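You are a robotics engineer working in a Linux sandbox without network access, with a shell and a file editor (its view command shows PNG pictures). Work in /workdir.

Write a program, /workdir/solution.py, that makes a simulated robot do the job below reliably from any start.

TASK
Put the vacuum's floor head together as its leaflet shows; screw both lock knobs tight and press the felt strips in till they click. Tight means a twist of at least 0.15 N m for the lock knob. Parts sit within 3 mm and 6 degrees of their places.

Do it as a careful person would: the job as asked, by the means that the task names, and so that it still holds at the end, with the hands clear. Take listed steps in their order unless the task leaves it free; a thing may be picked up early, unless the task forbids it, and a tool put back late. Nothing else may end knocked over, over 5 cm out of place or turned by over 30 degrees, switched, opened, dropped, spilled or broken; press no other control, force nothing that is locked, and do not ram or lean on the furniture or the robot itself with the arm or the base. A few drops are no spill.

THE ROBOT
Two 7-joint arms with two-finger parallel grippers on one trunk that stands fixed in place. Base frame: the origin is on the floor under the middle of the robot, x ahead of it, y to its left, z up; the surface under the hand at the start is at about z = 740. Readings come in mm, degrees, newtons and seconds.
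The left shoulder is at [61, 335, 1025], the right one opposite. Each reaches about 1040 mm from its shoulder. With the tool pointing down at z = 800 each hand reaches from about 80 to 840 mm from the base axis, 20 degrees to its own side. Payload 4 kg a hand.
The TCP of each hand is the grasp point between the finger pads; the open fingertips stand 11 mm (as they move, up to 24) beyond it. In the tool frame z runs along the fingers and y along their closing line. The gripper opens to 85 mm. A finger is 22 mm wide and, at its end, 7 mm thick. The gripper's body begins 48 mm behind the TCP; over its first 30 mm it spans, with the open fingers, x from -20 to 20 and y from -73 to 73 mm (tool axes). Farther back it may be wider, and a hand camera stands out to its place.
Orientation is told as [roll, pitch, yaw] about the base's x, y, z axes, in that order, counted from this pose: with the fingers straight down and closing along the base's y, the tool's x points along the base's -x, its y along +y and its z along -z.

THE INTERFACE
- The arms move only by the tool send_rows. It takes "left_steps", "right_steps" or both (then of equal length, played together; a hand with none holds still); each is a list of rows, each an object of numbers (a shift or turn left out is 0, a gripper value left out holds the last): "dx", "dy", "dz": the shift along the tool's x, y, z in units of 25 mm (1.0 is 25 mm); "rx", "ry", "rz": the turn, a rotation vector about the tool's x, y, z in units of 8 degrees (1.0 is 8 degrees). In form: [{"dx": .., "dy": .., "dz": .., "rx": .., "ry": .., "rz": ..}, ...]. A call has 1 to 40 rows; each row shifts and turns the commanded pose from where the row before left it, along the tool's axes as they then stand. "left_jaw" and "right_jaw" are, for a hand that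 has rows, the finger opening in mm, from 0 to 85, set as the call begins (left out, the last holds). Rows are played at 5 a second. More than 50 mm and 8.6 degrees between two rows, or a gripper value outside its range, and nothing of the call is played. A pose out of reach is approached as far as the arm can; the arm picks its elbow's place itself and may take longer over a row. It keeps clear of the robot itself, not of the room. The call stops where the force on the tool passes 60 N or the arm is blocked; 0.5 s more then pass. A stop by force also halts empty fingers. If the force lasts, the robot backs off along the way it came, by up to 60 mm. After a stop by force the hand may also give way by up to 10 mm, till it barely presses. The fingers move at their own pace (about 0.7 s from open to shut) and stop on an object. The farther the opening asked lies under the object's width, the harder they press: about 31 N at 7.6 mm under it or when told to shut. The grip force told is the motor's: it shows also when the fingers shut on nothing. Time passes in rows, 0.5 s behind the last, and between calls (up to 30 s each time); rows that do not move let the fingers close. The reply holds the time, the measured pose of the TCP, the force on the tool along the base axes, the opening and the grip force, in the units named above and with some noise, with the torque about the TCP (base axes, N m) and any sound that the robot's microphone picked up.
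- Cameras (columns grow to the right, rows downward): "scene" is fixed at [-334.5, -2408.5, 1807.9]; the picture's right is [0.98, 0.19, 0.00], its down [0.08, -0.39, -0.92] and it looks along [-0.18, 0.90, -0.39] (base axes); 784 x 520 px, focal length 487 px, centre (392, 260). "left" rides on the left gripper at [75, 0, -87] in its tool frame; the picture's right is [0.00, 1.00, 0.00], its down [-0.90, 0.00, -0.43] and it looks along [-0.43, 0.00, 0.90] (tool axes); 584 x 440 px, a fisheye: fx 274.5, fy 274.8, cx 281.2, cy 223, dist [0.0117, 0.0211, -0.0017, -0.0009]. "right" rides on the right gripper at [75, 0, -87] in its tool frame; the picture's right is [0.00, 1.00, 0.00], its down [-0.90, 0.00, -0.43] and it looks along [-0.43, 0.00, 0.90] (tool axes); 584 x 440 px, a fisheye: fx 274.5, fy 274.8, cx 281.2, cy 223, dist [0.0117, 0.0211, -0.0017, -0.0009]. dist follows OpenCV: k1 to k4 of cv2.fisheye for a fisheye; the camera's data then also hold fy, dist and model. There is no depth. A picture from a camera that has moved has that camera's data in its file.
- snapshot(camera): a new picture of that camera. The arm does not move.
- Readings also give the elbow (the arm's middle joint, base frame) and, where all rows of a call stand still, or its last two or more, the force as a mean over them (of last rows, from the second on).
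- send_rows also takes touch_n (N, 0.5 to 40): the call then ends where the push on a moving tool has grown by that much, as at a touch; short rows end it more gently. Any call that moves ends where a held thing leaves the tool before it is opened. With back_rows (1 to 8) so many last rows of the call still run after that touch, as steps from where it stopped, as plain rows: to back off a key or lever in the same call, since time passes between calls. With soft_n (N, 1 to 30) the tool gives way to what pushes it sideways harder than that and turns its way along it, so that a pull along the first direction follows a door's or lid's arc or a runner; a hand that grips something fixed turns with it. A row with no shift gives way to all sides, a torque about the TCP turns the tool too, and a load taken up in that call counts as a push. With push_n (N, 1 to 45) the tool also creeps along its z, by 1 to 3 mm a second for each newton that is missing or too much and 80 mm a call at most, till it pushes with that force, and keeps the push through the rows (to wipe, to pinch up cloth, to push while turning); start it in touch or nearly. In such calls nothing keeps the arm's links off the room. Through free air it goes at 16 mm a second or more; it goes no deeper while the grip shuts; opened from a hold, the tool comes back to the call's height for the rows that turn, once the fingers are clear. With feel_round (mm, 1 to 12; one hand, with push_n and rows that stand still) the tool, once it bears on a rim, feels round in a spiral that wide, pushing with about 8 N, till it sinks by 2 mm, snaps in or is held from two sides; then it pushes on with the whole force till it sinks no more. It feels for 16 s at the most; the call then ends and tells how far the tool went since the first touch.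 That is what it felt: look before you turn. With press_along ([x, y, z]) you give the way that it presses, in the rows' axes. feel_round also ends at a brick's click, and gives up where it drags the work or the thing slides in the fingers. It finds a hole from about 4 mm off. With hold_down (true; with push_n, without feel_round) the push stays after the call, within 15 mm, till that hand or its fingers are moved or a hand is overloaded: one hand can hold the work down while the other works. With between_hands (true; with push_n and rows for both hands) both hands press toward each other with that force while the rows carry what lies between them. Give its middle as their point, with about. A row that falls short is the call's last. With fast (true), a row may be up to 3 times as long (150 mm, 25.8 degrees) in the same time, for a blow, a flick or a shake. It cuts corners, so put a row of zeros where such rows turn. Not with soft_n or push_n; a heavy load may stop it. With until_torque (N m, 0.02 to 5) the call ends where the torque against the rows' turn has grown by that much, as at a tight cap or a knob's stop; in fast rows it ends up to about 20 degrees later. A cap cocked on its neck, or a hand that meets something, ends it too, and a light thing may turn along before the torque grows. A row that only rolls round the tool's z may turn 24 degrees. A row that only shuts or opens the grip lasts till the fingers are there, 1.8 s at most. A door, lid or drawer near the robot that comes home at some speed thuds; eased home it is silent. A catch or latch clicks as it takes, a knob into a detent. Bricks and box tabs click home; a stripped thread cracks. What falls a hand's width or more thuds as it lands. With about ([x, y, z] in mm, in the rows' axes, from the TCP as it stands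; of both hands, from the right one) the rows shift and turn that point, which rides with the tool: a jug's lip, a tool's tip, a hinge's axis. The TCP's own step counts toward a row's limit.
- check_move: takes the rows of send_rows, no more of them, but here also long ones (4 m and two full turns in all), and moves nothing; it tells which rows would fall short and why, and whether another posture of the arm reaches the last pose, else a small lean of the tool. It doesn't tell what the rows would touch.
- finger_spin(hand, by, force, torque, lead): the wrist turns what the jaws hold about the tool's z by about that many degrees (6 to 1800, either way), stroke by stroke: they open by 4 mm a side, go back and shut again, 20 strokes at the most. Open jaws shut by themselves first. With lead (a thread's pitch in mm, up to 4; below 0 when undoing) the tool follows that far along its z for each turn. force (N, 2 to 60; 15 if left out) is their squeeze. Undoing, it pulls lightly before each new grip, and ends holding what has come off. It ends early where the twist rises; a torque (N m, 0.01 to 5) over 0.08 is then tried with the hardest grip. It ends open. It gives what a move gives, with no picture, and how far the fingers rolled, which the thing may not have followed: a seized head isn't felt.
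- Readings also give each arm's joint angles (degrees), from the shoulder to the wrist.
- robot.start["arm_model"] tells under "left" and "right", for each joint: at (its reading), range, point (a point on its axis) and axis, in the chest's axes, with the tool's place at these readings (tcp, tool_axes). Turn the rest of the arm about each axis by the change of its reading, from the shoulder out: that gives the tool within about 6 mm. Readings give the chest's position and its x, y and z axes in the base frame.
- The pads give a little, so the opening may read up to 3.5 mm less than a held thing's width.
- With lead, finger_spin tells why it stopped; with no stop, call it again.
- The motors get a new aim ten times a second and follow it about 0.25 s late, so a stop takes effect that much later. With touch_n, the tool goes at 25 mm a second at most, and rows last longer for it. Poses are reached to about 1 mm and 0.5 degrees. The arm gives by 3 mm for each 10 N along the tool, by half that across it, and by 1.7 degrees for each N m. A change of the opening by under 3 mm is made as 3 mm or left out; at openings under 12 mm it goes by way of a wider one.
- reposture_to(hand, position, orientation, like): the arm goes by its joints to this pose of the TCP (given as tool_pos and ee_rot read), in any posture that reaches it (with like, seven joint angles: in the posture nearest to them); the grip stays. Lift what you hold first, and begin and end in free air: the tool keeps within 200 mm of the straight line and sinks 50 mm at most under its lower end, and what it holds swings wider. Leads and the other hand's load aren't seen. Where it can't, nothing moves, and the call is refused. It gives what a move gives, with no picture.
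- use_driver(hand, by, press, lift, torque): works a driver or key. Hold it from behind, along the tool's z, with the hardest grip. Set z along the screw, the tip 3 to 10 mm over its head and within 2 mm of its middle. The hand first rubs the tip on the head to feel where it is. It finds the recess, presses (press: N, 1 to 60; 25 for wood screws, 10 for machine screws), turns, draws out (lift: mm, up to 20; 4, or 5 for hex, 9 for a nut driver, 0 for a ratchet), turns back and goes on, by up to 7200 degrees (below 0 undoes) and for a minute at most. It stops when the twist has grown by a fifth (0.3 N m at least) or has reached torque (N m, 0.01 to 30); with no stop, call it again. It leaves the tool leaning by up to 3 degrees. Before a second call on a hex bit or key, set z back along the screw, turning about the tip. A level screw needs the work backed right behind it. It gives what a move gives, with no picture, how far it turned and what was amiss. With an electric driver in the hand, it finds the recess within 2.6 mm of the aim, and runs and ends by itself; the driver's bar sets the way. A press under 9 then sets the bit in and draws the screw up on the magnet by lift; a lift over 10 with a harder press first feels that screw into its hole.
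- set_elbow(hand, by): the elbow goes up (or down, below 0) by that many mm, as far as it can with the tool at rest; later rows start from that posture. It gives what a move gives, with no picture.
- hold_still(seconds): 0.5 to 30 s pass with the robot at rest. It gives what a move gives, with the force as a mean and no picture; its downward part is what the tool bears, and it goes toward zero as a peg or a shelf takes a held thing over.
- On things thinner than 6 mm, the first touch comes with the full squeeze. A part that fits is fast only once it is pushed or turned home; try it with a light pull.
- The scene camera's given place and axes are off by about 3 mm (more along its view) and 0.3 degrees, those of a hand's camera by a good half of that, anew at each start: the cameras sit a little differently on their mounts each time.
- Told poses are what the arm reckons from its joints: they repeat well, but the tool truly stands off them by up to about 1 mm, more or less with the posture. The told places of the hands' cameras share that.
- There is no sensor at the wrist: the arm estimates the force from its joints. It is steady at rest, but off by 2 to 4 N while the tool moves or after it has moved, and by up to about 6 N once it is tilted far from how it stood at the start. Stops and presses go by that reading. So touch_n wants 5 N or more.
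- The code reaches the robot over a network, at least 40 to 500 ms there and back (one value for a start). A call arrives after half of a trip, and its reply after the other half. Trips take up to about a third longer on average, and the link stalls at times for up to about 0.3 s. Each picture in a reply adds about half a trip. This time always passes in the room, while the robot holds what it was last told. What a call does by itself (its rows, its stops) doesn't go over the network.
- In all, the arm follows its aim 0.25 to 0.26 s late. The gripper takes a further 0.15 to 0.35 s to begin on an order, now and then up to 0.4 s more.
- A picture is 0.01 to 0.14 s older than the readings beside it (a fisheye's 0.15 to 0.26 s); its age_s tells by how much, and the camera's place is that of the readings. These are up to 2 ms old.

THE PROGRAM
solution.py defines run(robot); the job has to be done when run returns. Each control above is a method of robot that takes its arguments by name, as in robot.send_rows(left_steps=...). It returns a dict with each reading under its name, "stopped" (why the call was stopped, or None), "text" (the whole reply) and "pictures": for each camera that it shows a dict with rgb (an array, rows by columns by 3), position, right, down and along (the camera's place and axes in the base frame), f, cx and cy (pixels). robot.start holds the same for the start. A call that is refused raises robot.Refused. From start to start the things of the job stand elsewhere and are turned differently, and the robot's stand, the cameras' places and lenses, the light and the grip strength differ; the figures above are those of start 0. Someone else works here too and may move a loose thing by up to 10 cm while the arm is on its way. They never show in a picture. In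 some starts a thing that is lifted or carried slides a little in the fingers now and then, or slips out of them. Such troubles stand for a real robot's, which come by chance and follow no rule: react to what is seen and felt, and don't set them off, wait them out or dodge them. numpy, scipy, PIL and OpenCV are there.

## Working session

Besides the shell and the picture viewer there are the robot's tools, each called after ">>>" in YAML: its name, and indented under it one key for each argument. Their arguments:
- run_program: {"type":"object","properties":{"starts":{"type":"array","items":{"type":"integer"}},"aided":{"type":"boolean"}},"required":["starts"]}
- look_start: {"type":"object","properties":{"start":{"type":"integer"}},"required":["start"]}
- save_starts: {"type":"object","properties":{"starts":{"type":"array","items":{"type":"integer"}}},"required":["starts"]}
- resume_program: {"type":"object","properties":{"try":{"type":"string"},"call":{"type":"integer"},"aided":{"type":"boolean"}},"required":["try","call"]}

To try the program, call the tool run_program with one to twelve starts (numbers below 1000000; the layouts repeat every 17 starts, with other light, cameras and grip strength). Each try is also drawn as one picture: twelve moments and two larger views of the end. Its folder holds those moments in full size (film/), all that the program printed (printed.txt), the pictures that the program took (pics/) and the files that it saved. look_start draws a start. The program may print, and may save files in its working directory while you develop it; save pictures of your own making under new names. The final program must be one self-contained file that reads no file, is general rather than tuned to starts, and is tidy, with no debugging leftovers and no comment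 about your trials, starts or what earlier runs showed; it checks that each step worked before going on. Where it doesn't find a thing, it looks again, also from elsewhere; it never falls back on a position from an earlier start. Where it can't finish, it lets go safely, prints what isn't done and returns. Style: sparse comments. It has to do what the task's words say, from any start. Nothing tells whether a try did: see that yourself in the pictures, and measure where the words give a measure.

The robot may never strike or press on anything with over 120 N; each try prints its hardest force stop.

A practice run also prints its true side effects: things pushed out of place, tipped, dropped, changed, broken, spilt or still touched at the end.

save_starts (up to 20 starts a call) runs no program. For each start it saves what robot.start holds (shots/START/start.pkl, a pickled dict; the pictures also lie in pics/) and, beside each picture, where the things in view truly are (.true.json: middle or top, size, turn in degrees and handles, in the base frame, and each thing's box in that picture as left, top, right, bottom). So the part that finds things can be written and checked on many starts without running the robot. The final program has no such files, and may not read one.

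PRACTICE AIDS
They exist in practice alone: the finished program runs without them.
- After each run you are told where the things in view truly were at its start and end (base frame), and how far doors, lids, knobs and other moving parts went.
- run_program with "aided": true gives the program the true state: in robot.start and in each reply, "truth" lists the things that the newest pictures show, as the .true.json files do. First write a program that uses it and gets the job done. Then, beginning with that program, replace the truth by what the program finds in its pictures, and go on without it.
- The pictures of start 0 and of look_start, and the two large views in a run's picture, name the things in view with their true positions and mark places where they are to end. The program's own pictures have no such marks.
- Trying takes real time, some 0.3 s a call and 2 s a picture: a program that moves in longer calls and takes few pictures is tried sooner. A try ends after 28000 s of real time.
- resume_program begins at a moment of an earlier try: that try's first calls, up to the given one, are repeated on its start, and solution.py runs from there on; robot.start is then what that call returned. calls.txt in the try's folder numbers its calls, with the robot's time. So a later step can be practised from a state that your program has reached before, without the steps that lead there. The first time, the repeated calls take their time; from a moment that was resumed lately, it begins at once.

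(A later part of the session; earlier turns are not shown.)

```bash
cd /workdir/dev; cat src/10_geometry.py src/20_shapes.py
```

```text
"""Puts the vacuum's floor head together in the order of its leaflet.

The hand cameras are calibrated on the shell. Each part is then found by its colours and edges, gripped,
measured in the hand together with its seat, let down by touch and checked. Units: mm, degrees, N.
"""
import itertools
import re
from collections import namedtuple
from functools import cached_property, lru_cache

import cv2
import numpy as np
from scipy.spatial import cKDTree
from scipy.spatial.transform import Rotation

X, Y, Z = np.eye(3)
norm = np.linalg.norm


class Trouble(Exception):
    """A step did not work out."""


# Poses, as 4 x 4 matrices

def frame(axes=np.eye(3), origin=(0, 0, 0)):
    pose = np.eye(4)
    pose[:3, :3], pose[:3, 3] = axes, origin
    return pose


def shift(x=0, y=0, z=0):
    return frame(origin=(x, y, z))


def twist(v):
    return frame(Rotation.from_rotvec(v[3:], degrees=True).as_matrix(), v[:3])


def untwist(pose):
    return np.r_[pose[:3, 3], Rotation.from_matrix(pose[:3, :3]).as_rotvec(degrees=True)]


def turn(axis, degrees):
    return twist(np.r_[0, 0, 0, np.asarray(axis) * degrees])


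def inv(pose):
    return frame(pose[:3, :3].T, -pose[:3, :3].T @ pose[:3, 3])


def apply(pose, points):
    origin = pose[:3, 3] if pose.ndim == 2 else pose[:, None, :3, 3]
    return np.asarray(points) @ pose[..., :3, :3].swapaxes(-1, -2) + origin


def turned(pose, rotation):
    """The pose turned about its own origin by a rotation given in base axes."""
    return frame(rotation[:3, :3] @ pose[:3, :3], pose[:3, 3])


def unit(v):
    return v / (norm(v, axis=-1, keepdims=True) + 1e-12)


def angle(a, b):
    return np.degrees(np.arccos(np.clip(unit(a) @ unit(b), -1, 1)))


def swing(a, b):
    """The shortest turn from direction a to direction b."""
    return turn(unit(np.cross(a, b)), angle(a, b))


def wrap(degrees):
    return (degrees + 180) % 360 - 180


def heading(v):
    return np.degrees(np.arctan2(v[1], v[0]))


def yaw_of(pose):
    return heading(pose[:3, 0])


def level(pose):
    return frame(turn(Z, yaw_of(pose))[:3, :3], pose[:3, 3])


DOWN = turn(Y, 180)


def tool_pose(position, yaw, lean=(0, 0, 0)):
    return twist(np.r_[position, lean]) @ turn(Z, yaw) @ DOWN


def yaw_and_lean(tool):
    lean = swing(-Z, tool[:3, 2])
    return yaw_of(inv(lean) @ tool @ DOWN), untwist(lean)[3:]


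# Shapes, made of boxes and rods

def spread_directions(n):
    z, t = 1 - (2 * np.arange(n) + 1) / n, np.arange(n) * np.pi * (3 - 5 ** 0.5)
    return np.c_[np.sqrt(1 - z * z) * np.cos(t), np.sqrt(1 - z * z) * np.sin(t), z]


DIRECTIONS = spread_directions(120)
Solid = namedtuple('Solid', 'lo hi axis colour sharp')


def box(xs, ys, zs, colour=None, sharp=True):
    ends = np.sort(np.array([xs, ys, zs], float))
    return Solid(ends[:, 0], ends[:, 1], -1, colour, sharp)


def rod(axis, middle, radius, ends, colour=None, sharp=True):
    spans = [(c - radius, c + radius) for c in middle]
    spans.insert(axis, ends)
    return box(*spans, colour, sharp)._replace(axis=axis)


def span(middle, half):
    return middle - half, middle + half


def fence(x, y, a, b, wall, zs, colour, sharp=True):
    return [solid for s in (-1, 1) for solid in (
        box(span(x, a + wall), (y + s * b, y + s * (b + wall)), zs, colour, sharp),
        box((x + s * a, x + s * (a + wall)), span(y, b), zs, colour, sharp))]


def forks(x, y, apart, size, slot, zs, colour):
    """Two slotted posts that carry an axle; zs are their foot, the slot's floor and their top."""
    solids = []
    for ys in (span(y - apart, size[1]), span(y + apart, size[1])):
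        solids.append(box(span(x, size[0]), ys, zs[:2], colour))
        solids += [box((x + s * slot, x + s * size[0]), ys, zs[1:], colour) for s in (-1, 1)]
    return solids


class Shape:
    def __init__(self, solids, step=2.0):
        self.solids, self.step = solids, step
        lo, hi = np.array([s.lo for s in solids]), np.array([s.hi for s in solids])
        self.middles, self.halves = (lo + hi) / 2, (hi - lo) / 2
        axes = np.array([s.axis for s in solids])
        self.rods = axes >= 0
        self.across = (np.arange(3) != axes[:, None]) & self.rods[:, None]
        self.lo, self.hi = lo.min(0), hi.max(0)
        self.middle, self.radius = (self.lo + self.hi) / 2, norm(self.hi - self.lo) / 2
        self.corners = (self.middles[:, None] + self.halves[:, None] * list(itertools.product((-1, 1), repeat=3))).reshape(-1, 3)
        self.edge_points, self.edge_ways = self._creases()
        self.skin, self.normals, self.areas, self.colours = self._skin()
        self.surface = np.vstack([self.skin, self.edge_points])

    def distance(self, points):
        offset = np.abs(points[:, None] - self.middles)
        q = offset - self.halves
        if self.rods.any():
            radial = norm(offset * self.across, axis=2) - (self.halves * self.across).max(1)
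            q = np.where(self.across, radial[..., None], q)
        outer = np.maximum(q, 0) ** 2 * np.where(self.across, 0.5, 1)
        return (np.sqrt(outer.sum(2)) + np.minimum(q.max(2), 0)).min(1)

    def hides(self, eye, points):
        """Which of the points lie behind the shape, seen from the eye."""
        halves = np.maximum(self.halves - 0.05, 0.01)
        o = (eye - self.middles) / halves
        d = (points - eye)[:, None] / halves
        d = np.where(np.abs(d) < 1e-9, 1e-9, d)
        near, far = ((-np.sign(d) - o) / d).max(2), ((np.sign(d) - o) / d).min(2)
        r = self.rods
        if r.any():
            dr, origin = d[:, r] * self.across[r], o[r] * self.across[r]
            a, b = (dr * dr).sum(2), (dr * origin).sum(2)
            square = b * b - a * ((origin * origin).sum(1) - 1)
            root = np.sqrt(np.maximum(square, 0))
            near[:, r] = np.maximum(near[:, r], (-b - root) / a)
            far[:, r] = np.where(square > 0, np.minimum(far[:, r], (root - b) / a), -1)
        return ((near < far) & (far > 0) & (near < 0.999)).any(1)

    def edges(self, eye):
        """Points and directions of the creases and outlines that the eye sees."""
        points, ways = [self.edge_points], [self.edge_ways]
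        for solid, middle, half in zip(self.solids, self.middles, self.halves):
            if solid.axis < 0 or not solid.sharp:
                continue
            along, radius = np.eye(3)[solid.axis], half[solid.axis - 1]
            sight = (eye - middle) * (1 - along)
            cos = radius / max(norm(sight), 1e-6)
            if cos < 0.9:
                line = middle + self._ticks(half[solid.axis])[:, None] * along
                for s in (-1, 1):
                    out = cos * unit(sight) + s * np.sqrt(1 - cos * cos) * np.cross(along, unit(sight))
                    points.append(line + radius * out)
                    ways.append(np.tile(along, (len(line), 1)))
        points, ways = np.vstack(points), np.vstack(ways)
        seen = ~self.hides(eye, points)
        return points[seen], ways[seen]

    def _pick(self, total):
        return np.random.default_rng(0).permutation(total)[:900 if self.radius > 100 else 260]

    def _seen(self, points):
        return np.array([~self.hides(self.middle + 2000 * way, points) for way in DIRECTIONS])

    @cached_property
    def skin_sample(self):
        """Some skin points with normal, area and colour, and from which of the DIRECTIONS each one is seen."""
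        pick = self._pick(len(self.skin))
        points, normals = self.skin[pick], self.normals[pick]
        seen = self._seen(points + 0.5 * normals) | (DIRECTIONS @ normals.T < 0.15)
        return points, normals, self.areas[pick] * len(self.skin) / len(pick), self.colours[pick], seen

    @cached_property
    def edge_sample(self):
        pick = self._pick(len(self.edge_points))
        length = self.step * len(self.edge_points) / len(pick)
        return self.edge_points[pick], self.edge_ways[pick], length * self._seen(self.edge_points[pick])

    def _ticks(self, half, step=None):
        n = max(1, round(2 * half / (step or self.step)))
        return ((np.arange(n) + 0.5) / n * 2 - 1) * half

    def _ring(self, axis, radius, step):
        t = np.linspace(0, 2 * np.pi, max(8, int(2 * np.pi * radius / step)), endpoint=False)[:, None]
        return np.cos(t) * np.eye(3)[axis - 2] + np.sin(t) * np.eye(3)[axis - 1]

    def _creases(self):
        points, ways, sides = [np.empty((0, 3))], [np.empty((0, 3))], [np.empty((0, 3))]
        for solid, middle, half in zip(self.solids, self.middles, self.halves):
            if solid.sharp and solid.axis < 0:
                for k, p, q in itertools.product(range(3), (-1, 1), (-1, 1)):
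                    a, b, c = np.eye(3)[[k, k - 2, k - 1]]
                    points.append(middle + (p * b + q * c) * half + self._ticks(half[k])[:, None] * a)
                    ways.append(np.tile(a, (len(points[-1]), 1)))
                    sides.append(np.tile(b, (len(points[-1]), 1)))
            elif solid.sharp:
                a, radius = np.eye(3)[solid.axis], half[solid.axis - 1]
                ring = self._ring(solid.axis, radius, self.step)
                for end in (-1, 1):
                    points.append(middle + end * a * half + radius * ring)
                    ways.append(np.cross(a, ring))
                    sides.append(ring)
        points, ways, sides = np.vstack(points), np.vstack(ways), np.vstack(sides)
        filled = sum(self.distance(points + 0.15 * (p * sides + q * np.cross(ways, sides))) < 0
                     for p in (-1, 1) for q in (-1, 1))
        return points[filled % 2 == 1], ways[filled % 2 == 1]

    def _skin(self):
        step = 1.5 * self.step
        points, normals, areas, colours = [], [], [], []

        def add(p, n, area, colour):
            points.append(p)
            normals.append(np.broadcast_to(n, p.shape))
            areas.extend([area] * len(p))
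            colours.extend([colour or ''] * len(p))

        for solid, middle, half in zip(self.solids, self.middles, self.halves):
            for k in range(3) if solid.axis < 0 else [solid.axis]:
                a, b, c = np.eye(3)[[k, k - 2, k - 1]]
                u, v = np.meshgrid(self._ticks(half[k - 2], step), self._ticks(half[k - 1], step))
                face = u.reshape(-1, 1) * b + v.reshape(-1, 1) * c
                area = 4 * half[k - 2] * half[k - 1] / len(face)
                if solid.axis >= 0:
                    radius = half[k - 1]
                    face = face[norm(face, axis=1) < radius]
                    ring, ticks = self._ring(k, radius, step), self._ticks(half[k], step)
                    for t in ticks:
                        add(middle + t * a + radius * ring, ring,
                            4 * np.pi * radius * half[k] / len(ring) / len(ticks), solid.colour)
                for end in (-1, 1):
                    add(middle + end * a * half + face, end * a, area, solid.colour)
        points, normals = np.vstack(points), np.vstack(normals)
        outer = self.distance(points + 0.2 * normals) > 0
        return points[outer], normals[outer], np.array(areas)[outer], np.array(colours)[outer]


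Body = namedtuple('Body', 'shape pose')


def tip_depth(gap):
    """How far the fingertips stand beyond the TCP; they swing forward as they shut."""
    return np.sqrt(57.15 ** 2 - (min(gap, 85) / 2 - 5.35) ** 2) - 32.4


@lru_cache(maxsize=None)
def gripper(gap):
    h, tip = gap / 2, tip_depth(gap)
    solids = [box((-20, 20), (-40, 40), (-78, -50)), box((-40, 40), (-45, 45), (-200, -78)),
              box((40, 100), (-25, 25), (-135, -85))]
    for s in (-1, 1):
        solids += [box((-11, 11), (s * h, s * (h + 7.2)), (tip - 38, tip)),
                   box((-7.5, 7.5), (s * (h + 7.2), s * (h + 12.8)), (tip - 38, tip - 5.5)),
                   box((-16, 16), (s * (h + 1), s * (h + 20)), (tip - 44, tip - 38)),
                   box((-18, 18), (s * h, s * (h + 32)), (tip - 56, tip - 44)),
                   box((-19.5, 19.5), (s * min(h, 20), s * max(h + 32, h / 2 + 50)), (tip - 75, tip - 56)),
                   box((-19.5, 19.5), (s * 10, s * 73), (-95, tip - 75))]
    return Shape([solid._replace(sharp=False) for solid in solids], step=12)


def shell_shape():
    """Origin under the middle of the box, x toward the neck, z up."""
    c = 'purple'
    solids = fence(0, 0, 61.1, 122.2, 2.85, (0.8, 39.7), c) + [box((-61.1, 61.1), (-122.2, 122.2), (0.8, 4), c)]
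    solids += fence(33, 0, 24.5, 19.5, 3, (4, 9), c, False) + fence(25, -62, 13.4, 20.4, 2.5, (4, 21.5), c, False)
    solids += [box((11.6, 38.4), (-82.4, -41.6), (4, 16.5), c, False),
               box((63.95, 117.5), (-21.8, 21.8), (0.8, 39.2), c), box((63.95, 117.5), (-51.8, 51.8), (0.8, 4), c),
               rod(0, (0, 21), 16, (117.5, 146), 'grey', False)]
    solids += forks(6.6, -94, 5.24, (5.85, 1.8), 2.9, (4, 24.3, 29.7), c)
    for s in (-1, 1):
        solids += fence(-18, s * 110, 11.45, 6.45, 2.3, (4, 15.6), c)
        solids += forks(-50, s * 70, 12.6, (5.8, 2.05), 2.65, (4, 34.6, 39.6), c)
        solids += forks(90, s * 38, 9.85, (6.7, 2.15), 3.5, (4, 31.7, 35.4), c)
        solids += [rod(2, (48, s * 100), 7.1, (4, 40), c), rod(2, (48, s * 100), 3.05, (40, 52.8), 'grey')]
    return Shape(solids, step=4)


def plate_shape():
    c, zs = 'grey', (0, 3)
    solids = [box(xs, ys, zs, c) for xs, ys in (
        ((-1.1, 64), (-125.2, 125.2)), ((-39.25, -35), (-125.2, 125.2)), ((-64, -61.1), (-125.2, 125.2)),
        ((-61.1, -39.25), (-58.65, 58.65)), ((64, 118), (-29.75, 29.75)))]
    solids.append(box((13.2, 20.6), (-13.7, 13.7), (3, 12), c))
    for s in (-1, 1):
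        solids += [box(xs, (s * ys[0], s * ys[1]), zs, c) for xs, ys in (
            ((-35, -1.1), (86.7, 125.2)), ((-61.1, -39.25), (81.5, 125.2)), ((64, 118), (46.5, 52.1)),
            ((114.9, 118), (29.75, 46.5)), ((64, 65.3), (29.75, 46.5)))]
        solids += fence(17, s * 58, 6.3, 30.3, 2, (3, 5), c, False) + [rod(2, (48, s * 100), 3, (3, 3.2), 'black')]
    return Shape(solids, step=4)


SHELL, PLATE = shell_shape(), plate_shape()
CLOSED_SHELL = Shape(SHELL.solids + [s._replace(lo=s.lo + 40 * Z, hi=s.hi + 40 * Z) for s in PLATE.solids], step=4)
THROAT = Shape([box((-23.9, 23.9), (s * 16.2, s * 18.9), (0, 34.8), 'teal') for s in (-1, 1)] + [
    box((-23.9, 23.9), (-16.2, 16.2), (0, 3), 'teal'), box((0, 23.9), (-16.2, 16.2), (32.3, 34.8), 'teal'),
    box((21, 22), (-16.2, 16.2), (3, 32.3), 'teal', False)])
MOTOR = Shape([box((-12.4, 12.4), (-19.6, 16.7), (0.7, 19.3), 'steel'),
               box((-12.6, 12.6), (16.7, 19.6), (0.4, 19.6), 'black'),
               rod(1, (0, 10), 1.2, (-29.2, -19.6), 'steel', False), rod(1, (0, 10), 5.2, (-35.2, -29.2), 'brass')])
BLOCK = Shape([box((-11, 11), (-6, 6), (0, 19.6), 'white')] + [
    box((s * 3.5, s * 11), (-6, 6), (19.6, 34.9), 'white') for s in (-1, 1)], step=1.5)
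IDLER = Shape([rod(1, (0, 0), 11.4, (-2.85, 2.85), 'orange'), rod(1, (0, 0), 2, (-7.3, 7.3), 'steel', False)], step=1.2)
ROLLER = Shape([rod(1, (0, 0), 9.7, (-9.85, 9.85), 'yellow'), rod(1, (0, 0), 2, (-14.8, 14.8), 'steel', False)],
               step=1.5)
WHEEL = Shape([rod(1, (0, 0), 23.7, (-6.6, 6.6), 'black'), rod(1, (0, 0), 15.2, (-6.85, 6.85), 'grey'),
               rod(1, (0, 0), 2.9, (-12.2, 12.2), 'steel', False)])
BRUSH = Shape([rod(1, (0, 0), 13.7, (-84.3, 96.3), 'brush'), rod(1, (0, 0), 2.9, (-117, 117), 'steel'),
               rod(1, (0, 0), 11, (-97.3, -91), 'white'), rod(1, (0, 0), 5.75, (-91, 103.3), 'white')], step=2.5)
BRISTLES = Shape([rod(1, (0, 0), 18, (-84.3, 96.3))] + BRUSH.solids[1:], step=2.5)
KNOB = Shape([rod(2, (0, 0), 12.55, (0.2, 11.6), 'blue'), rod(2, (0, 0), 3, (0, 11.8), 'black')], step=1.5)
FELT = Shape([box((-5.75, 5.75), (-29.7, 29.7), (6.3, 9.3), 'red'), box((-5.8, 5.8), (-29.8, 29.8), (0, 6.3), 'dark')])


def board_shape():
    """The board with its mat and cradles, in the frame of the shell as it first lies."""
    c = 'wood'
    solids = [box((-160, 175), (-410, 410), (-11, -2), c), box((-71, 126), (-131, 131), (-2, 0), 'mat')]
    solids += forks(118, -278, 108, (8, 4), 3.5, (-2, 19, 25), c) + forks(-117, -330, 5.4, (6, 2), 2.6, (-2, 16, 21), c)
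    for y in (-195, -260):
        solids += forks(-117, y, 12.6, (6, 2), 2.6, (-2, 16, 21), c) + forks(-37, y, 10, (7, 2.2), 3.5, (-2, 22, 28), c)
    return Shape(solids, step=8)


BOARD = board_shape()
TABLE = Shape([box((-200, 500), (-600, 600), (-40, -11), 'green', False)], step=200)
LEAFLET = Shape([box((185 + 20 * k, 420), (-280, 280), (-11, 4 + 15 * k), sharp=False) for k in range(10)], step=100)
```

```bash
cd /workdir/dev; cat src/30_view.py src/40_find.py; cut -c1-200 src/25_colours.py
```

```text
# Pictures

def tints(rgb):
    """Per pixel: red over green, blue over green and brightness, as logarithms."""
    v = np.log(cv2.GaussianBlur(rgb.astype(np.float32), (0, 0), 0.7) + 6)
    return np.dstack([v[..., 0] - v[..., 1], v[..., 2] - v[..., 1], v.max(2)])


def wood_tint(rgb):
    """The board's tint in a picture: it tells the camera's colour cast and exposure."""
    v = tints(rgb)[::3, ::3].reshape(-1, 3)
    v = v[v[:, 2] > 4.3]
    tint = np.array([0.19, -0.33, 5.1])
    for reach in (0.14, 0.1, 0.07, 0.07):
        near = v[norm(v[:, :2] - tint[:2], axis=1) < reach]
        if len(near) > 100:
            tint = np.median(near, axis=0)
    return tint


def likelihood(v, mixture):
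    total = np.float32(1e-5)
    for weight, *values in mixture:
        whiten = np.zeros((3, 3), np.float32)
        whiten[np.tril_indices(3)] = values[3:]
        w = cv2.transform(v, np.c_[whiten.T, -whiten.T @ values[:3]])
        total = total + weight * np.prod(np.diag(whiten)) * np.exp(cv2.transform(w * w, np.full((1, 3), -0.5)))
    return total


def lookup(image, uv):
    uv = uv.astype(np.float32)
    return cv2.remap(image, uv[..., 0], uv[..., 1], cv2.INTER_LINEAR, borderMode=cv2.BORDER_REPLICATE)


def camera_pose(picture):
    axes = np.stack([picture['right'], picture['down'], picture['along']], 1)
    return frame(Rotation.from_matrix(axes).as_matrix(), picture['position'])


class View:
    """A hand camera's picture, with the poses of camera and tool."""

    def __init__(self, picture, told, tool, gap, mount, wood):
        self.rgb, self.told, self.tool, self.gap, self.wood = picture['rgb'], told, tool, gap, wood
        self.set_mount(mount)
        self.focal = np.float32([picture['f'], picture['fy']])
        self.centre = np.float32([picture['cx'], picture['cy']]) - 0.5
        self.dist = np.float32(picture['dist'])
        self.shades = (self.rgb.astype(np.float32) / 128 + 0.03) ** 0.65 * 160
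        self.open = self._unobstructed()
        self._odds = {}

    def set_mount(self, mount):
        self.pose = self.told @ mount
        self.eye = self.pose[:3, 3]

    def _stretch(self, theta):
        t, k = theta * theta, self.dist
        return 1 + t * (k[0] + t * (k[1] + t * (k[2] + t * k[3])))

    def project(self, points):
        p = np.float32(np.asarray(points) - self.eye) @ np.float32(self.pose[:3, :3])
        r = np.hypot(p[..., 0], p[..., 1]) + 1e-9
        theta = np.minimum(np.arctan2(r, p[..., 2]), 1.5)
        return self.centre + self.focal * p[..., :2] * (theta * self._stretch(theta) / r)[..., None]

    def rays(self, uv):
        q = (np.asarray(uv) - self.centre) / self.focal
        r = norm(q, axis=-1, keepdims=True) + 1e-9
        theta = r
        for _ in range(5):
            theta = r / self._stretch(theta)
        return np.concatenate([q / r * np.sin(theta), np.cos(theta)], -1) @ self.pose[:3, :3].T

    @cached_property
    def coarse_rays(self):
        """The rays of every second pixel, in the camera's axes."""
        return self.rays(np.dstack(np.meshgrid(*(np.arange(0, n, 2) for n in self.open.shape[::-1])))) @ self.pose[:3, :3]

    def at_height(self, uv, z):
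        rays = self.rays(uv)
        return self.eye + rays * (z - self.eye[2]) / np.minimum(rays[..., 2:], -0.05)

    def _unobstructed(self):
        mask = np.zeros(self.rgb.shape[:2], np.uint8)
        cv2.circle(mask, tuple(int(c) for c in self.centre), 288, 1, -1)
        mask[:4], mask[-4:], mask[:, :4], mask[:, -4:] = 0, 0, 0, 0
        hand = gripper(round(self.gap))
        corners = np.array(list(itertools.product((-1, 0, 1), repeat=3)))
        for middle, half in zip(hand.middles[3:], hand.halves[3:]):
            uv = self.project(apply(self.tool, middle + corners * (half + 0.4)))
            cv2.fillConvexPoly(mask, cv2.convexHull(np.round(uv).astype(np.int32)), 0)
        mask[int(self.project(apply(self.tool, (0, 0, -42)))[1]):] = 0
        return mask

    def pixels(self, uv):
        height, width = self.open.shape
        return (np.clip(uv[..., 1] + 0.5, 0, height - 1).astype(int),
                np.clip(uv[..., 0] + 0.5, 0, width - 1).astype(int))

    def shows(self, points):
        return self.open[self.pixels(self.project(points))] > 0

    def hidden(self, points, bodies):
        out = np.zeros(len(points), bool)
        for shape, pose in bodies:
            back = inv(pose)
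            eye, local = apply(back, self.eye), apply(back, points)
            near = norm(np.cross(unit(local - eye), shape.middle - eye), axis=1) < shape.radius
            if near.any():
                out[near] |= shape.hides(eye, local[near])
        return out

    def edges(self, body, others=()):
        """The body's visible edge points: place, pixel, normal in the picture and px per mm across the edge."""
        points, ways = body.shape.edges(apply(inv(body.pose), self.eye))
        points, ways = apply(body.pose, points), ways @ body.pose[:3, :3].T
        across = np.cross(unit(points - self.eye), ways)
        keep = (norm(across, axis=1) > 0.2) & self.shows(points) & ~self.hidden(points, others)
        points, ways, across = points[keep], ways[keep], across[keep]
        uv = self.project(points)
        normals = unit(self.project(points + 0.1 * ways) - uv)[:, ::-1] * (1, -1)
        gain = ((self.project(points + 0.1 * unit(across)) - uv) * normals).sum(1) * 10
        return points, uv, normals, unit(across) * gain[:, None], norm(across, axis=1)

    def edge_offsets(self, uv, normals, spread):
        """Distance to the likeliest edge in the picture along each normal, and how clear that edge is."""
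        reach = max(2.0, 2.5 * spread)
        steps = np.arange(-reach - 1, reach + 1.01, 0.5)
        line = uv[:, None] + steps[:, None] * normals[:, None]
        beside = normals[:, None, ::-1] * (1.5, -1.5)
        profile = sum(lookup(self.shades, line + k * beside) for k in (-1, 0, 1)) / 3
        slope = norm(profile[:, 2:] - profile[:, :-2], axis=2)
        inner, steps = slope[:, 1:-1], steps[2:-2]
        peaks = (inner >= slope[:, 2:]) & (inner > slope[:, :-2])
        merit = peaks * np.minimum(inner, 25) * np.exp(-0.5 * (steps / spread / 1.5) ** 2)
        rows, best = np.arange(len(uv)), merit.argmax(1)
        a, b, c = (slope[rows, best + k] for k in range(3))
        clear = (merit.max(1) > 0) * np.clip((b - 3) / 10, 0, 1)
        return np.where(clear > 0, steps[best] + 0.25 * (a - c) / np.minimum(a - 2 * b + c, -1e-6), 0), clear

    @cached_property
    def grain(self):
        """Per pixel, the edges nearby as a complex number: their clearness, at twice their angle."""
        smooth = cv2.GaussianBlur(self.shades, (0, 0), 0.8)
        way = cv2.Sobel(smooth, -1, 0, 1, scale=1 / 8) - 1j * cv2.Sobel(smooth, -1, 1, 0, scale=1 / 8)
        way = (way * way).sum(2).astype(np.complex64)
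        size = np.sqrt(np.abs(way)) + 1e-3
        way *= np.clip((size - 1) / 4, 0, 1) / size / cv2.dilate(size, np.ones((3, 3))) * self.open
        return cv2.GaussianBlur(way.real, (0, 0), 1) + 1j * cv2.GaussianBlur(way.imag, (0, 0), 1)

    def odds(self, name):
        """Per pixel, from -1 to 1: is it this colour rather than another?"""
        if not self._odds:
            v = (tints(self.rgb) - self.wood).astype(np.float32)
            fits = {colour: likelihood(v, mixture) for colour, mixture in COLOURS.items()}
            for colour, own in fits.items():
                alike = {c for group in ALIKE if colour in group for c in group} | {colour}
                rival = np.max([f for c, f in fits.items() if c not in alike | BLENDS], axis=0)
                self._odds[colour] = (np.tanh(np.log(own / (rival + 0.01)) / 3) * self.open * 127).astype(np.int8)
        return self._odds[name] / np.float32(127)


def edge_terms(view, body, others, spread):
    """What a picture says about a body: points, px per mm, misses in px, weights and the share borne out."""
    points, uv, normals, gain, length = view.edges(body, others)
    if len(points) < 4:
        return points, gain, length * 0, length * 0, np.array([0, 1e-6])
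    offsets, clear = view.edge_offsets(uv, normals, spread)
    weights = length * clear / (1 + (offsets / spread / 0.7) ** 2) * min(0.7, 150 / len(points)) / spread ** 2
    return points, gain, offsets, weights, np.array([length @ (clear * np.exp(-0.8 * offsets ** 2)), length.sum()])


def levers(points, gain, about):
    """Pixels per mm and per degree of a motion in the frame `about`."""
    axes = about[:3, :3]
    return np.c_[gain @ axes, np.cross(points - about[:3, 3], gain) @ axes * np.pi / 180]


def fit(body, views, others=(), slack=(5, 5, 5, 10, 10, 10), spreads=(3, 2, 1.4, 1, 0.8), about=None, start=None):
    """Moves the body until its edges lie on the pictures' edges.

    slack says how far it may be from the given pose, in the frame `about`. Returns the pose and the share of
    its edges that the pictures bear out.
    """
    shape, given = body
    about = given @ shift(*shape.middle) if about is None else about
    prior = 1 / np.square(slack, dtype=float)
    v = np.zeros(6) if start is None else untwist(inv(about) @ start @ inv(given) @ about)
    pose, borne = about @ twist(v) @ inv(about) @ given, np.ones(2)
    for spread in spreads:
        matrix, vector, borne = np.diag(prior), -prior * v, np.zeros(2)
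        for view in views:
            points, gain, offsets, weights, share = edge_terms(view, Body(shape, pose), others, spread)
            rows = levers(points, gain, about @ shift(*v[:3]))
            matrix += rows.T @ (rows * weights[:, None])
            vector += rows.T @ (weights * offsets)
            borne += share
        step = np.linalg.solve(matrix, vector)
        v = np.r_[v[:3] + step[:3], untwist(turn(step[3:], 1) @ turn(v[3:], 1))[3:]]
        pose = about @ twist(v) @ inv(about) @ given
    return pose, borne[0] / borne[1]


def calibrate(views, shell, height_slack=5):
    """Finds the shell's pose together with how the camera truly sits on the hand."""
    slack = np.r_[20, 20, height_slack, 0.15, 0.15, 10, 2, 2, 2, 0.2, 0.2, 0.2,
                  np.tile(np.repeat([0.25, 0.05], 3), len(views))]
    prior, v = 1 / slack ** 2, np.zeros(len(slack))
    for spread in (5, 4, 4, 3, 3, 2.5, 2.5, 2, 2, 1.5, 1.5, 1.2, 1, 0.8, 0.8):
        matrix, vector, borne = np.diag(prior), -prior * v, np.zeros(2)
        pose = shell @ twist(v[:6])
        for k, view in enumerate(views):
            own = slice(12 + 6 * k, 18 + 6 * k)
            view.set_mount(twist(v[6:12] + v[own]))
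            points, gain, offsets, weights, share = edge_terms(view, Body(SHELL, pose), (), spread)
            rows = np.zeros((len(points), len(v)))
            rows[:, :6] = levers(points, gain, pose)
            rows[:, 6:12] = rows[:, own] = -levers(points, gain, view.pose)
            matrix += rows.T @ (rows * weights[:, None])
            vector += rows.T @ (weights * offsets)
            borne += share
        v += np.linalg.solve(matrix, vector)
    return shell @ twist(v[:6]), twist(v[6:12]), borne[0] / borne[1]


# Finding things

EDGE_WORTH = 12


def twists(vs):
    poses = np.tile(np.eye(4), (len(vs), 1, 1))
    poses[:, :3, :3], poses[:, :3, 3] = Rotation.from_rotvec(vs[:, 3:], degrees=True).as_matrix(), vs[:, :3]
    return poses


class Evidence:
    """The colour maps of a shape round a place, with what other bodies hide there blanked out."""

    def __init__(self, shape, place, views, others, board=None, reach=15):
        self.shape, self.others, self.views, self.maps = shape, others, [], []
        self.names, self.index = np.unique(shape.skin_sample[3], return_inverse=True)
        for view in views:
            uv = np.dstack(np.meshgrid(*(np.arange(0, n, 2) for n in view.open.shape[::-1])))
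            sight = place - view.eye
            rays = view.coarse_rays @ view.pose[:3, :3].T
            near = (rays @ unit(sight) > np.cos(np.arctan((shape.radius + reach) / norm(sight))))
            near &= view.open[::2, ::2] > 0
            if near.sum() < 20:
                continue
            near[near] = ~view.hidden(view.at_height(uv[near], place[2]), others)
            if board is not None:
                near[near] = apply(inv(board), view.at_height(uv[near], board[2, 3] + TABLE.hi[2]))[:, 0] > TABLE.lo[0]
            near = cv2.erode(cv2.resize(near.astype(np.uint8), view.open.shape[::-1]), np.ones((2, 2)))
            self.views.append(view)
            self.maps.append(np.array([view.odds(name) * near for name in self.names]))

    def match(self, poses):
        """For each pose: a score from colours and edges, the share of right colours, and the area in view."""
        points, normals, areas, _, seen = self.shape.skin_sample
        creases, ways, lengths = self.shape.edge_sample
        world = np.float32(apply(poses, np.vstack([points, creases, creases + ways])))
        colour, edges, whole = np.zeros(len(poses)), np.zeros(len(poses)), np.full(len(poses), 1e-6)
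        for view, maps in zip(self.views, self.maps):
            eye = np.einsum('nij,ni->nj', poses[:, :3, :3], view.eye - poses[:, :3, 3])
            side = ((eye - self.shape.middle) @ DIRECTIONS.T).argmax(1)
            sight = np.float32(eye[:, None] - points)
            weight = np.maximum((sight * normals).sum(2), 0) / norm(sight, axis=2) ** 3 * areas * seen[side]
            weight *= view.focal[0] ** 2
            on_skin, on_edge, ahead = np.split(view.project(world), [len(points), len(points) + len(creases)], 1)
            values = maps[(self.index, *view.pixels(on_skin))]
            colour += (weight * values).sum(1)
            whole += (weight * (values != 0)).sum(1)
            way = (ahead - on_edge) @ np.array([1, -1j], np.complex64)
            along = (view.grain[view.pixels(on_edge)] * way * way).real / (np.abs(way) + 1e-6)
            edges += ((along - 0.25 * np.abs(way)) * lengths[side]).sum(1)
        return colour + EDGE_WORTH * edges, colour / whole, whole

    def middle(self, place):
        """Where the rays through the middle of the colour patch meet."""
        guess = place
        for _ in range(4):
            matrix = np.diag([1e-3, 1e-3, 0.15])
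            vector = matrix @ guess
            for view, maps in zip(self.views, self.maps):
                rows, columns = np.nonzero(maps[list(self.names).index(self.shape.solids[0].colour)] > 0.3)
                rays = view.rays(np.c_[columns, rows])
                rays = rays[norm(np.cross(rays, place - view.eye), axis=1) < self.shape.radius]
                if len(rays) > 10:
                    across = np.eye(3) - np.outer(*[unit(rays.mean(0))] * 2)
                    matrix, vector = matrix + across, vector + across @ view.eye
            place = np.linalg.solve(matrix, vector)
        return place

    def sift(self, pose, slack, about=None, rounds=7):
        """Improves the pose by drawing poses round it and keeping the best."""
        about = shift(*apply(pose, self.shape.middle)) if about is None else about
        rng, mean, root = np.random.default_rng(0), np.zeros(6), np.diag(np.array(slack, float))
        for _ in range(rounds):
            vs = mean + rng.standard_normal((70, 6)) @ root.T
            score, _, whole = self.match(about @ twists(vs) @ inv(about) @ pose)
            best = vs[np.argsort(0.002 * whole.mean() * ((vs / slack) ** 2).sum(1) - score)[:12]]
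            root = np.linalg.cholesky(0.7 * (best - mean).T @ (best - mean) / 12 + 0.15 * root @ root.T)
            mean = best.mean(0)
        return about @ twist(mean) @ inv(about) @ pose


Finding = namedtuple('Finding', 'pose colour edges score')


def finding(evidence, pose, slack, about=None):
    """Refines a pose by colours, then by edges."""
    about = shift(*apply(pose, evidence.shape.middle)) if about is None else about
    pose, support = fit(Body(evidence.shape, pose), evidence.views, evidence.others, slack, (2, 1.4, 1, 0.8, 0.8),
                        about, evidence.sift(pose, slack, about))
    (score,), (colour,), _ = evidence.match(pose[None])
    return Finding(pose, colour, support, score)


def search(shape, place, views, others, board, floor):
    """The best pose of a thing that lies near the place, whichever way up. floor gives the height under points."""
    middle = Evidence(shape, place, views, others, board).middle(place)
    evidence = Evidence(shape, middle, views, others, board)
    found = []
    for ups, flat, count in [([up], True, 3) for up in np.vstack([np.eye(3), 1e-4 - np.eye(3)])] + [
            (DIRECTIONS[:30], False, 8), (DIRECTIONS[30::2], False, 6)]:
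        poses = np.array([shift(*centre) @ turn(Z, yaw) @ swing(up, Z) @ shift(*-shape.middle)
                          for up in ups for yaw in range(0, 360, 15) for centre in (middle, place)[:1 + flat]])
        if flat:
            poses[:, 2, 3] += floor(place) - apply(poses, shape.skin)[:, :, 2].min(1)
        slack = (4, 4, 0.6, 0.3, 0.3, 10) if flat else (4, 4, 4, 12, 12, 12)
        tried = []
        for k in np.argsort(-evidence.match(poses)[0]):
            if all(np.hypot(*apart(shape, poses[k], other) * (4, 1)) > 28 for other in tried):
                tried.append(poses[k])
                found.append((finding(evidence, poses[k], slack), flat))
                if len(tried) == count:
                    break
    most = max(max(f.score for f, _ in found), 1)

    def merit(f, flat):
        skin = apply(f.pose, shape.skin)
        afloat = abs((floor(skin) - skin[:, 2]).max())
        return (0.7 * f.score / most + 1.2 * f.edges + 0.04 * flat + 0.08 * (upright(shape, f.pose)[2, 2] > 0.55)
                - 0.02 * min(max(afloat - 2, 0), 8))

    best = max(found, key=lambda entry: merit(*entry))[0]
    return refine(evidence, best.pose)


def refine(evidence, pose):
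    """Fits a thing anew near a known pose; what is nearly level is taken to lie level."""
    shape = evidence.shape
    pose = upright(shape, pose)
    up = max(np.vstack([np.eye(3), -np.eye(3)]) @ pose[:3, :3].T, key=lambda way: way[2])
    if angle(up, Z) < 7:
        middle = shift(*apply(pose, shape.middle))
        found = finding(evidence, middle @ swing(up, Z) @ inv(middle) @ pose, (2, 2, 0.5, 0.2, 0.2, 4))
    else:
        found = finding(evidence, pose, (2, 2, 2, 5, 5, 5))
    return found._replace(pose=upright(shape, found.pose))


def best_views(place, views, count):
    """Near views of a place, from different sides."""
    views, chosen = [v for v in views if v.shows(place + 12 * np.vstack([np.eye(3), -np.eye(3)])).all()], []
    while views and len(chosen) < count:
        chosen.append(min(views, key=lambda v: norm(v.eye - place) * (1 + angle(v.eye - place, Z) ** 2 / 6000) * (
            1 + sum(max(0, 1 - angle(v.eye - place, c.eye - place) / 25) for c in chosen))))
        views.remove(chosen[-1])
    return chosen


def twins(shape):
    """The turns that leave a shape looking the same, besides spinning a round one."""
    half_turns = {MOTOR: [Y], BLOCK: [Z], FELT: [Z], KNOB: [X], IDLER: [Z], ROLLER: [Z], WHEEL: [Z]}.get(shape, [])
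    return [np.eye(4)] + [shift(*shape.middle) @ turn(axis, 180) @ shift(*-shape.middle) for axis in half_turns]


SPIN_AXIS = {KNOB: Z, IDLER: Y, ROLLER: Y, WHEEL: Y, BRUSH: Y}


def nearest_twin(shape, pose, other):
    """The pose that looks the same and is turned least from the other one."""
    poses = [pose @ twin for twin in twins(shape)]
    if shape in SPIN_AXIS:
        axis = SPIN_AXIS[shape]
        poses = [frame((swing(other[:3, :3] @ axis, p[:3, :3] @ axis) @ other)[:3, :3], p[:3, 3]) for p in poses]
    return max(poses, key=lambda p: np.trace(p[:3, :3].T @ other[:3, :3]))


def upright(shape, pose):
    pose = max((pose @ twin for twin in twins(shape)), key=lambda p: p[2, 2] + 1e-3 * p[1, 1])
    if SPIN_AXIS.get(shape) is Y:
        pose = nearest_twin(shape, pose, turn(Z, heading(pose[:3, 1]) - 90))
    return pose


def apart(shape, a, b):
    """Distance and angle between two poses of a shape."""
    a = nearest_twin(shape, a, b)
    return np.array([norm(apply(a, shape.middle) - apply(b, shape.middle)), norm(untwist(inv(a) @ b)[3:])])


def spots(shape, views, others, grid, count):
    """The places on a level grid where the pictures agree most on a patch of the shape's colours."""
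    points, total, seen = grid.reshape(-1, 3), 0, 0.7
    for view in views:
        open_ = view.shows(points) & (norm(points - view.eye, axis=1) < 430)
        open_[open_] = ~view.hidden(points[open_], others)
        odds = view.odds('bright' if shape in (MOTOR, BLOCK) else shape.solids[0].colour)
        total = total + open_ * (odds[view.pixels(view.project(points))] + 1) / 2
        seen = seen + open_
    share = (total / seen).reshape(grid.shape[:2]).astype(np.float32)
    cell = norm(grid[0, 1] - grid[0, 0])
    patch = cv2.GaussianBlur(share, (0, 0), 5 / cell) - cv2.GaussianBlur(share, (0, 0), shape.radius / cell)
    peaks = np.argwhere((patch == cv2.dilate(patch, np.ones((7, 7)))) & (patch > 0.06))
    return [grid[i, j] for i, j in sorted(peaks, key=lambda p: -patch[tuple(p)])[:count]]


# Colours as Gaussian mixtures over tints less the board's tint: weight, mean and whitening matrix

COLOURS = {
    'wood': [(0.85, 0.00, -0.01, -0.06, 37.4, 11.8, 22.8, 0.6, -1.8, 3.4),
             (0.12, 0.03, -0.07, -0.45, 30.1, 11.3, 10.4, 0.9, -2.3, 2.1),
             (0.028, 0.08, -0.07, -1.10, 20.8, 1.0, 12.4, -0.1, -0.5, 2.5)],
    'green': [(0.74, -0.42, 0.12, -0.36, 22.0, -4.0, 30.5, -1.1, -1.4, 4.0),
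              (0.26, -0.47, 0.10, -0.70, 14.5, -9.4, 19.3, -1.0, -2.1, 2.4)],
    'mat': [(1, -0.20, 0.31, -1.05, 32.1, 4.0, 30.8, -0.6, 0.6, 3.1)],
    'grey': [(0.72, -0.16, 0.29, -0.32, 33.6, 12.6, 24.8, 0.5, -1.0, 3.0),
             (0.28, -0.03, 0.13, -0.71, 20.6, 6.9, 4.9, -0.4, -0.8, 2.7)],
    'purple': [(0.71, 0.28, 1.02, -0.60, 24.4, -13.9, 4.8, -0.4, 1.9, 2.3),
               (0.29, 0.32, 1.08, -1.17, 14.3, -5.7, 4.4, -1.3, 0.8, 2.0)],
    'teal': [(0.61, -1.01, 0.27, -0.84, 3.1, 1.0, 29.8, -0.7, -0.3, 1.5),
             (0.39, -0.79, 0.14, -0.89, 4.5, 15.5, 13.3, -1.1, -1.4, 2.8)],
    'steel': [(0.64, -0.15, 0.28, -0.11, 38.2, 13.2, 30.5, 0.2, -0.2, 2.5),
              (0.36, 0.00, 0.00, -0.58, 23.2, 8.0, 8.1, 0.3, -0.9, 3.1)],
    'black': [(0.77, -0.06, 0.21, -1.60, 19.2, 10.7, 8.9, 0.2, -0.4, 2.1),
              (0.23, 0.18, 0.00, -1.42, 7.1, 0.5, 5.6, 0.3, 0.1, 1.7)],
    'brass': [(1, 0.14, -0.92, -0.32, 15.2, 2.4, 2.1, 1.9, -0.7, 2.8)],
    'white': [(0.85, -0.12, 0.21, 0.00, 33.3, 15.4, 23.7, 0.3, -2.1, 2.7),
              (0.15, -0.03, 0.10, -0.77, 19.0, 8.3, 15.6, -0.4, 0.4, 2.0)],
    'orange': [(0.56, 0.47, -0.66, -0.13, 19.7, 5.1, 4.5, 2.5, -1.1, 3.2),
               (0.44, 0.26, -0.27, -0.58, 10.0, 7.9, 4.4, 0.2, -1.0, 2.8)],
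    'yellow': [(0.74, 0.04, -1.09, 0.05, 31.6, 2.1, 3.6, 2.1, -1.3, 4.0),
               (0.26, 0.09, -0.55, -0.47, 22.2, 2.1, 2.2, 2.0, -0.5, 3.2)],
    'blue': [(0.83, -0.63, 0.80, -0.02, 11.3, 20.2, 11.0, 0.0, 1.4, 3.9),
             (0.17, -0.27, 0.61, -0.89, 14.3, 10.0, 4.7, 1.3, 0.0, 2.4)],
    'red': [(0.88, 1.00, 0.23, -0.15, 4.7, 4.2, 21.8, 1.4, 0.1, 3.5),
            (0.12, 0.44, 0.17, -0.94, 4.3, 2.5, 8.2, 0.1, -0.7, 1.6)],
    'brush': [(0.62, -0.11, 0.27, -1.21, 26.9, 1.6, 27.7, 0.3, 0.6, 1.6),
              (0.22, 0.66, 0.23, -0.68, 3.9, 13.2, 21.8, -0.9, 1.0, 2.0),
              (0.16, -0.01, 0.20, -1.70, 9.6, 2.9, 11.1, -0.7, -0.6, 2.9)],
    'dark': [(0.4, -0.11, 0.27, -1.15, 22.0, 1.6, 20.0, 0.3, 0.6, 2.2),
             (0.3, -0.06, 0.21, -1.60, 19.2, 10.7, 8.9, 0.2, -0.4, 2.1),
             (0.3, -0.12, 0.27, -0.50, 22.0, 6.0, 18.0, 0.3, -0.6, 2.5)],
    'bright': [(0.5, -0.15, 0.28, -0.11, 38.2, 13.2, 30.5, 0.2, -0.2, 2.5),
               (0.5, -0.12, 0.21, 0.00, 33.3, 15.4, 23.7, 0.3, -2.1, 2.7)],
}
BLENDS = {'brush', 'dark', 'bright'}
ALIKE = [('white', 'steel', 'grey', 'mat', 'dark', 'brush'), ('white', 'steel', 'grey', 'bright'), ('brass', 'yellow'),
         ('brass', 'orange'), ('black', 'mat', 'dark', 'brush'), ('brush', 'red')]
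```

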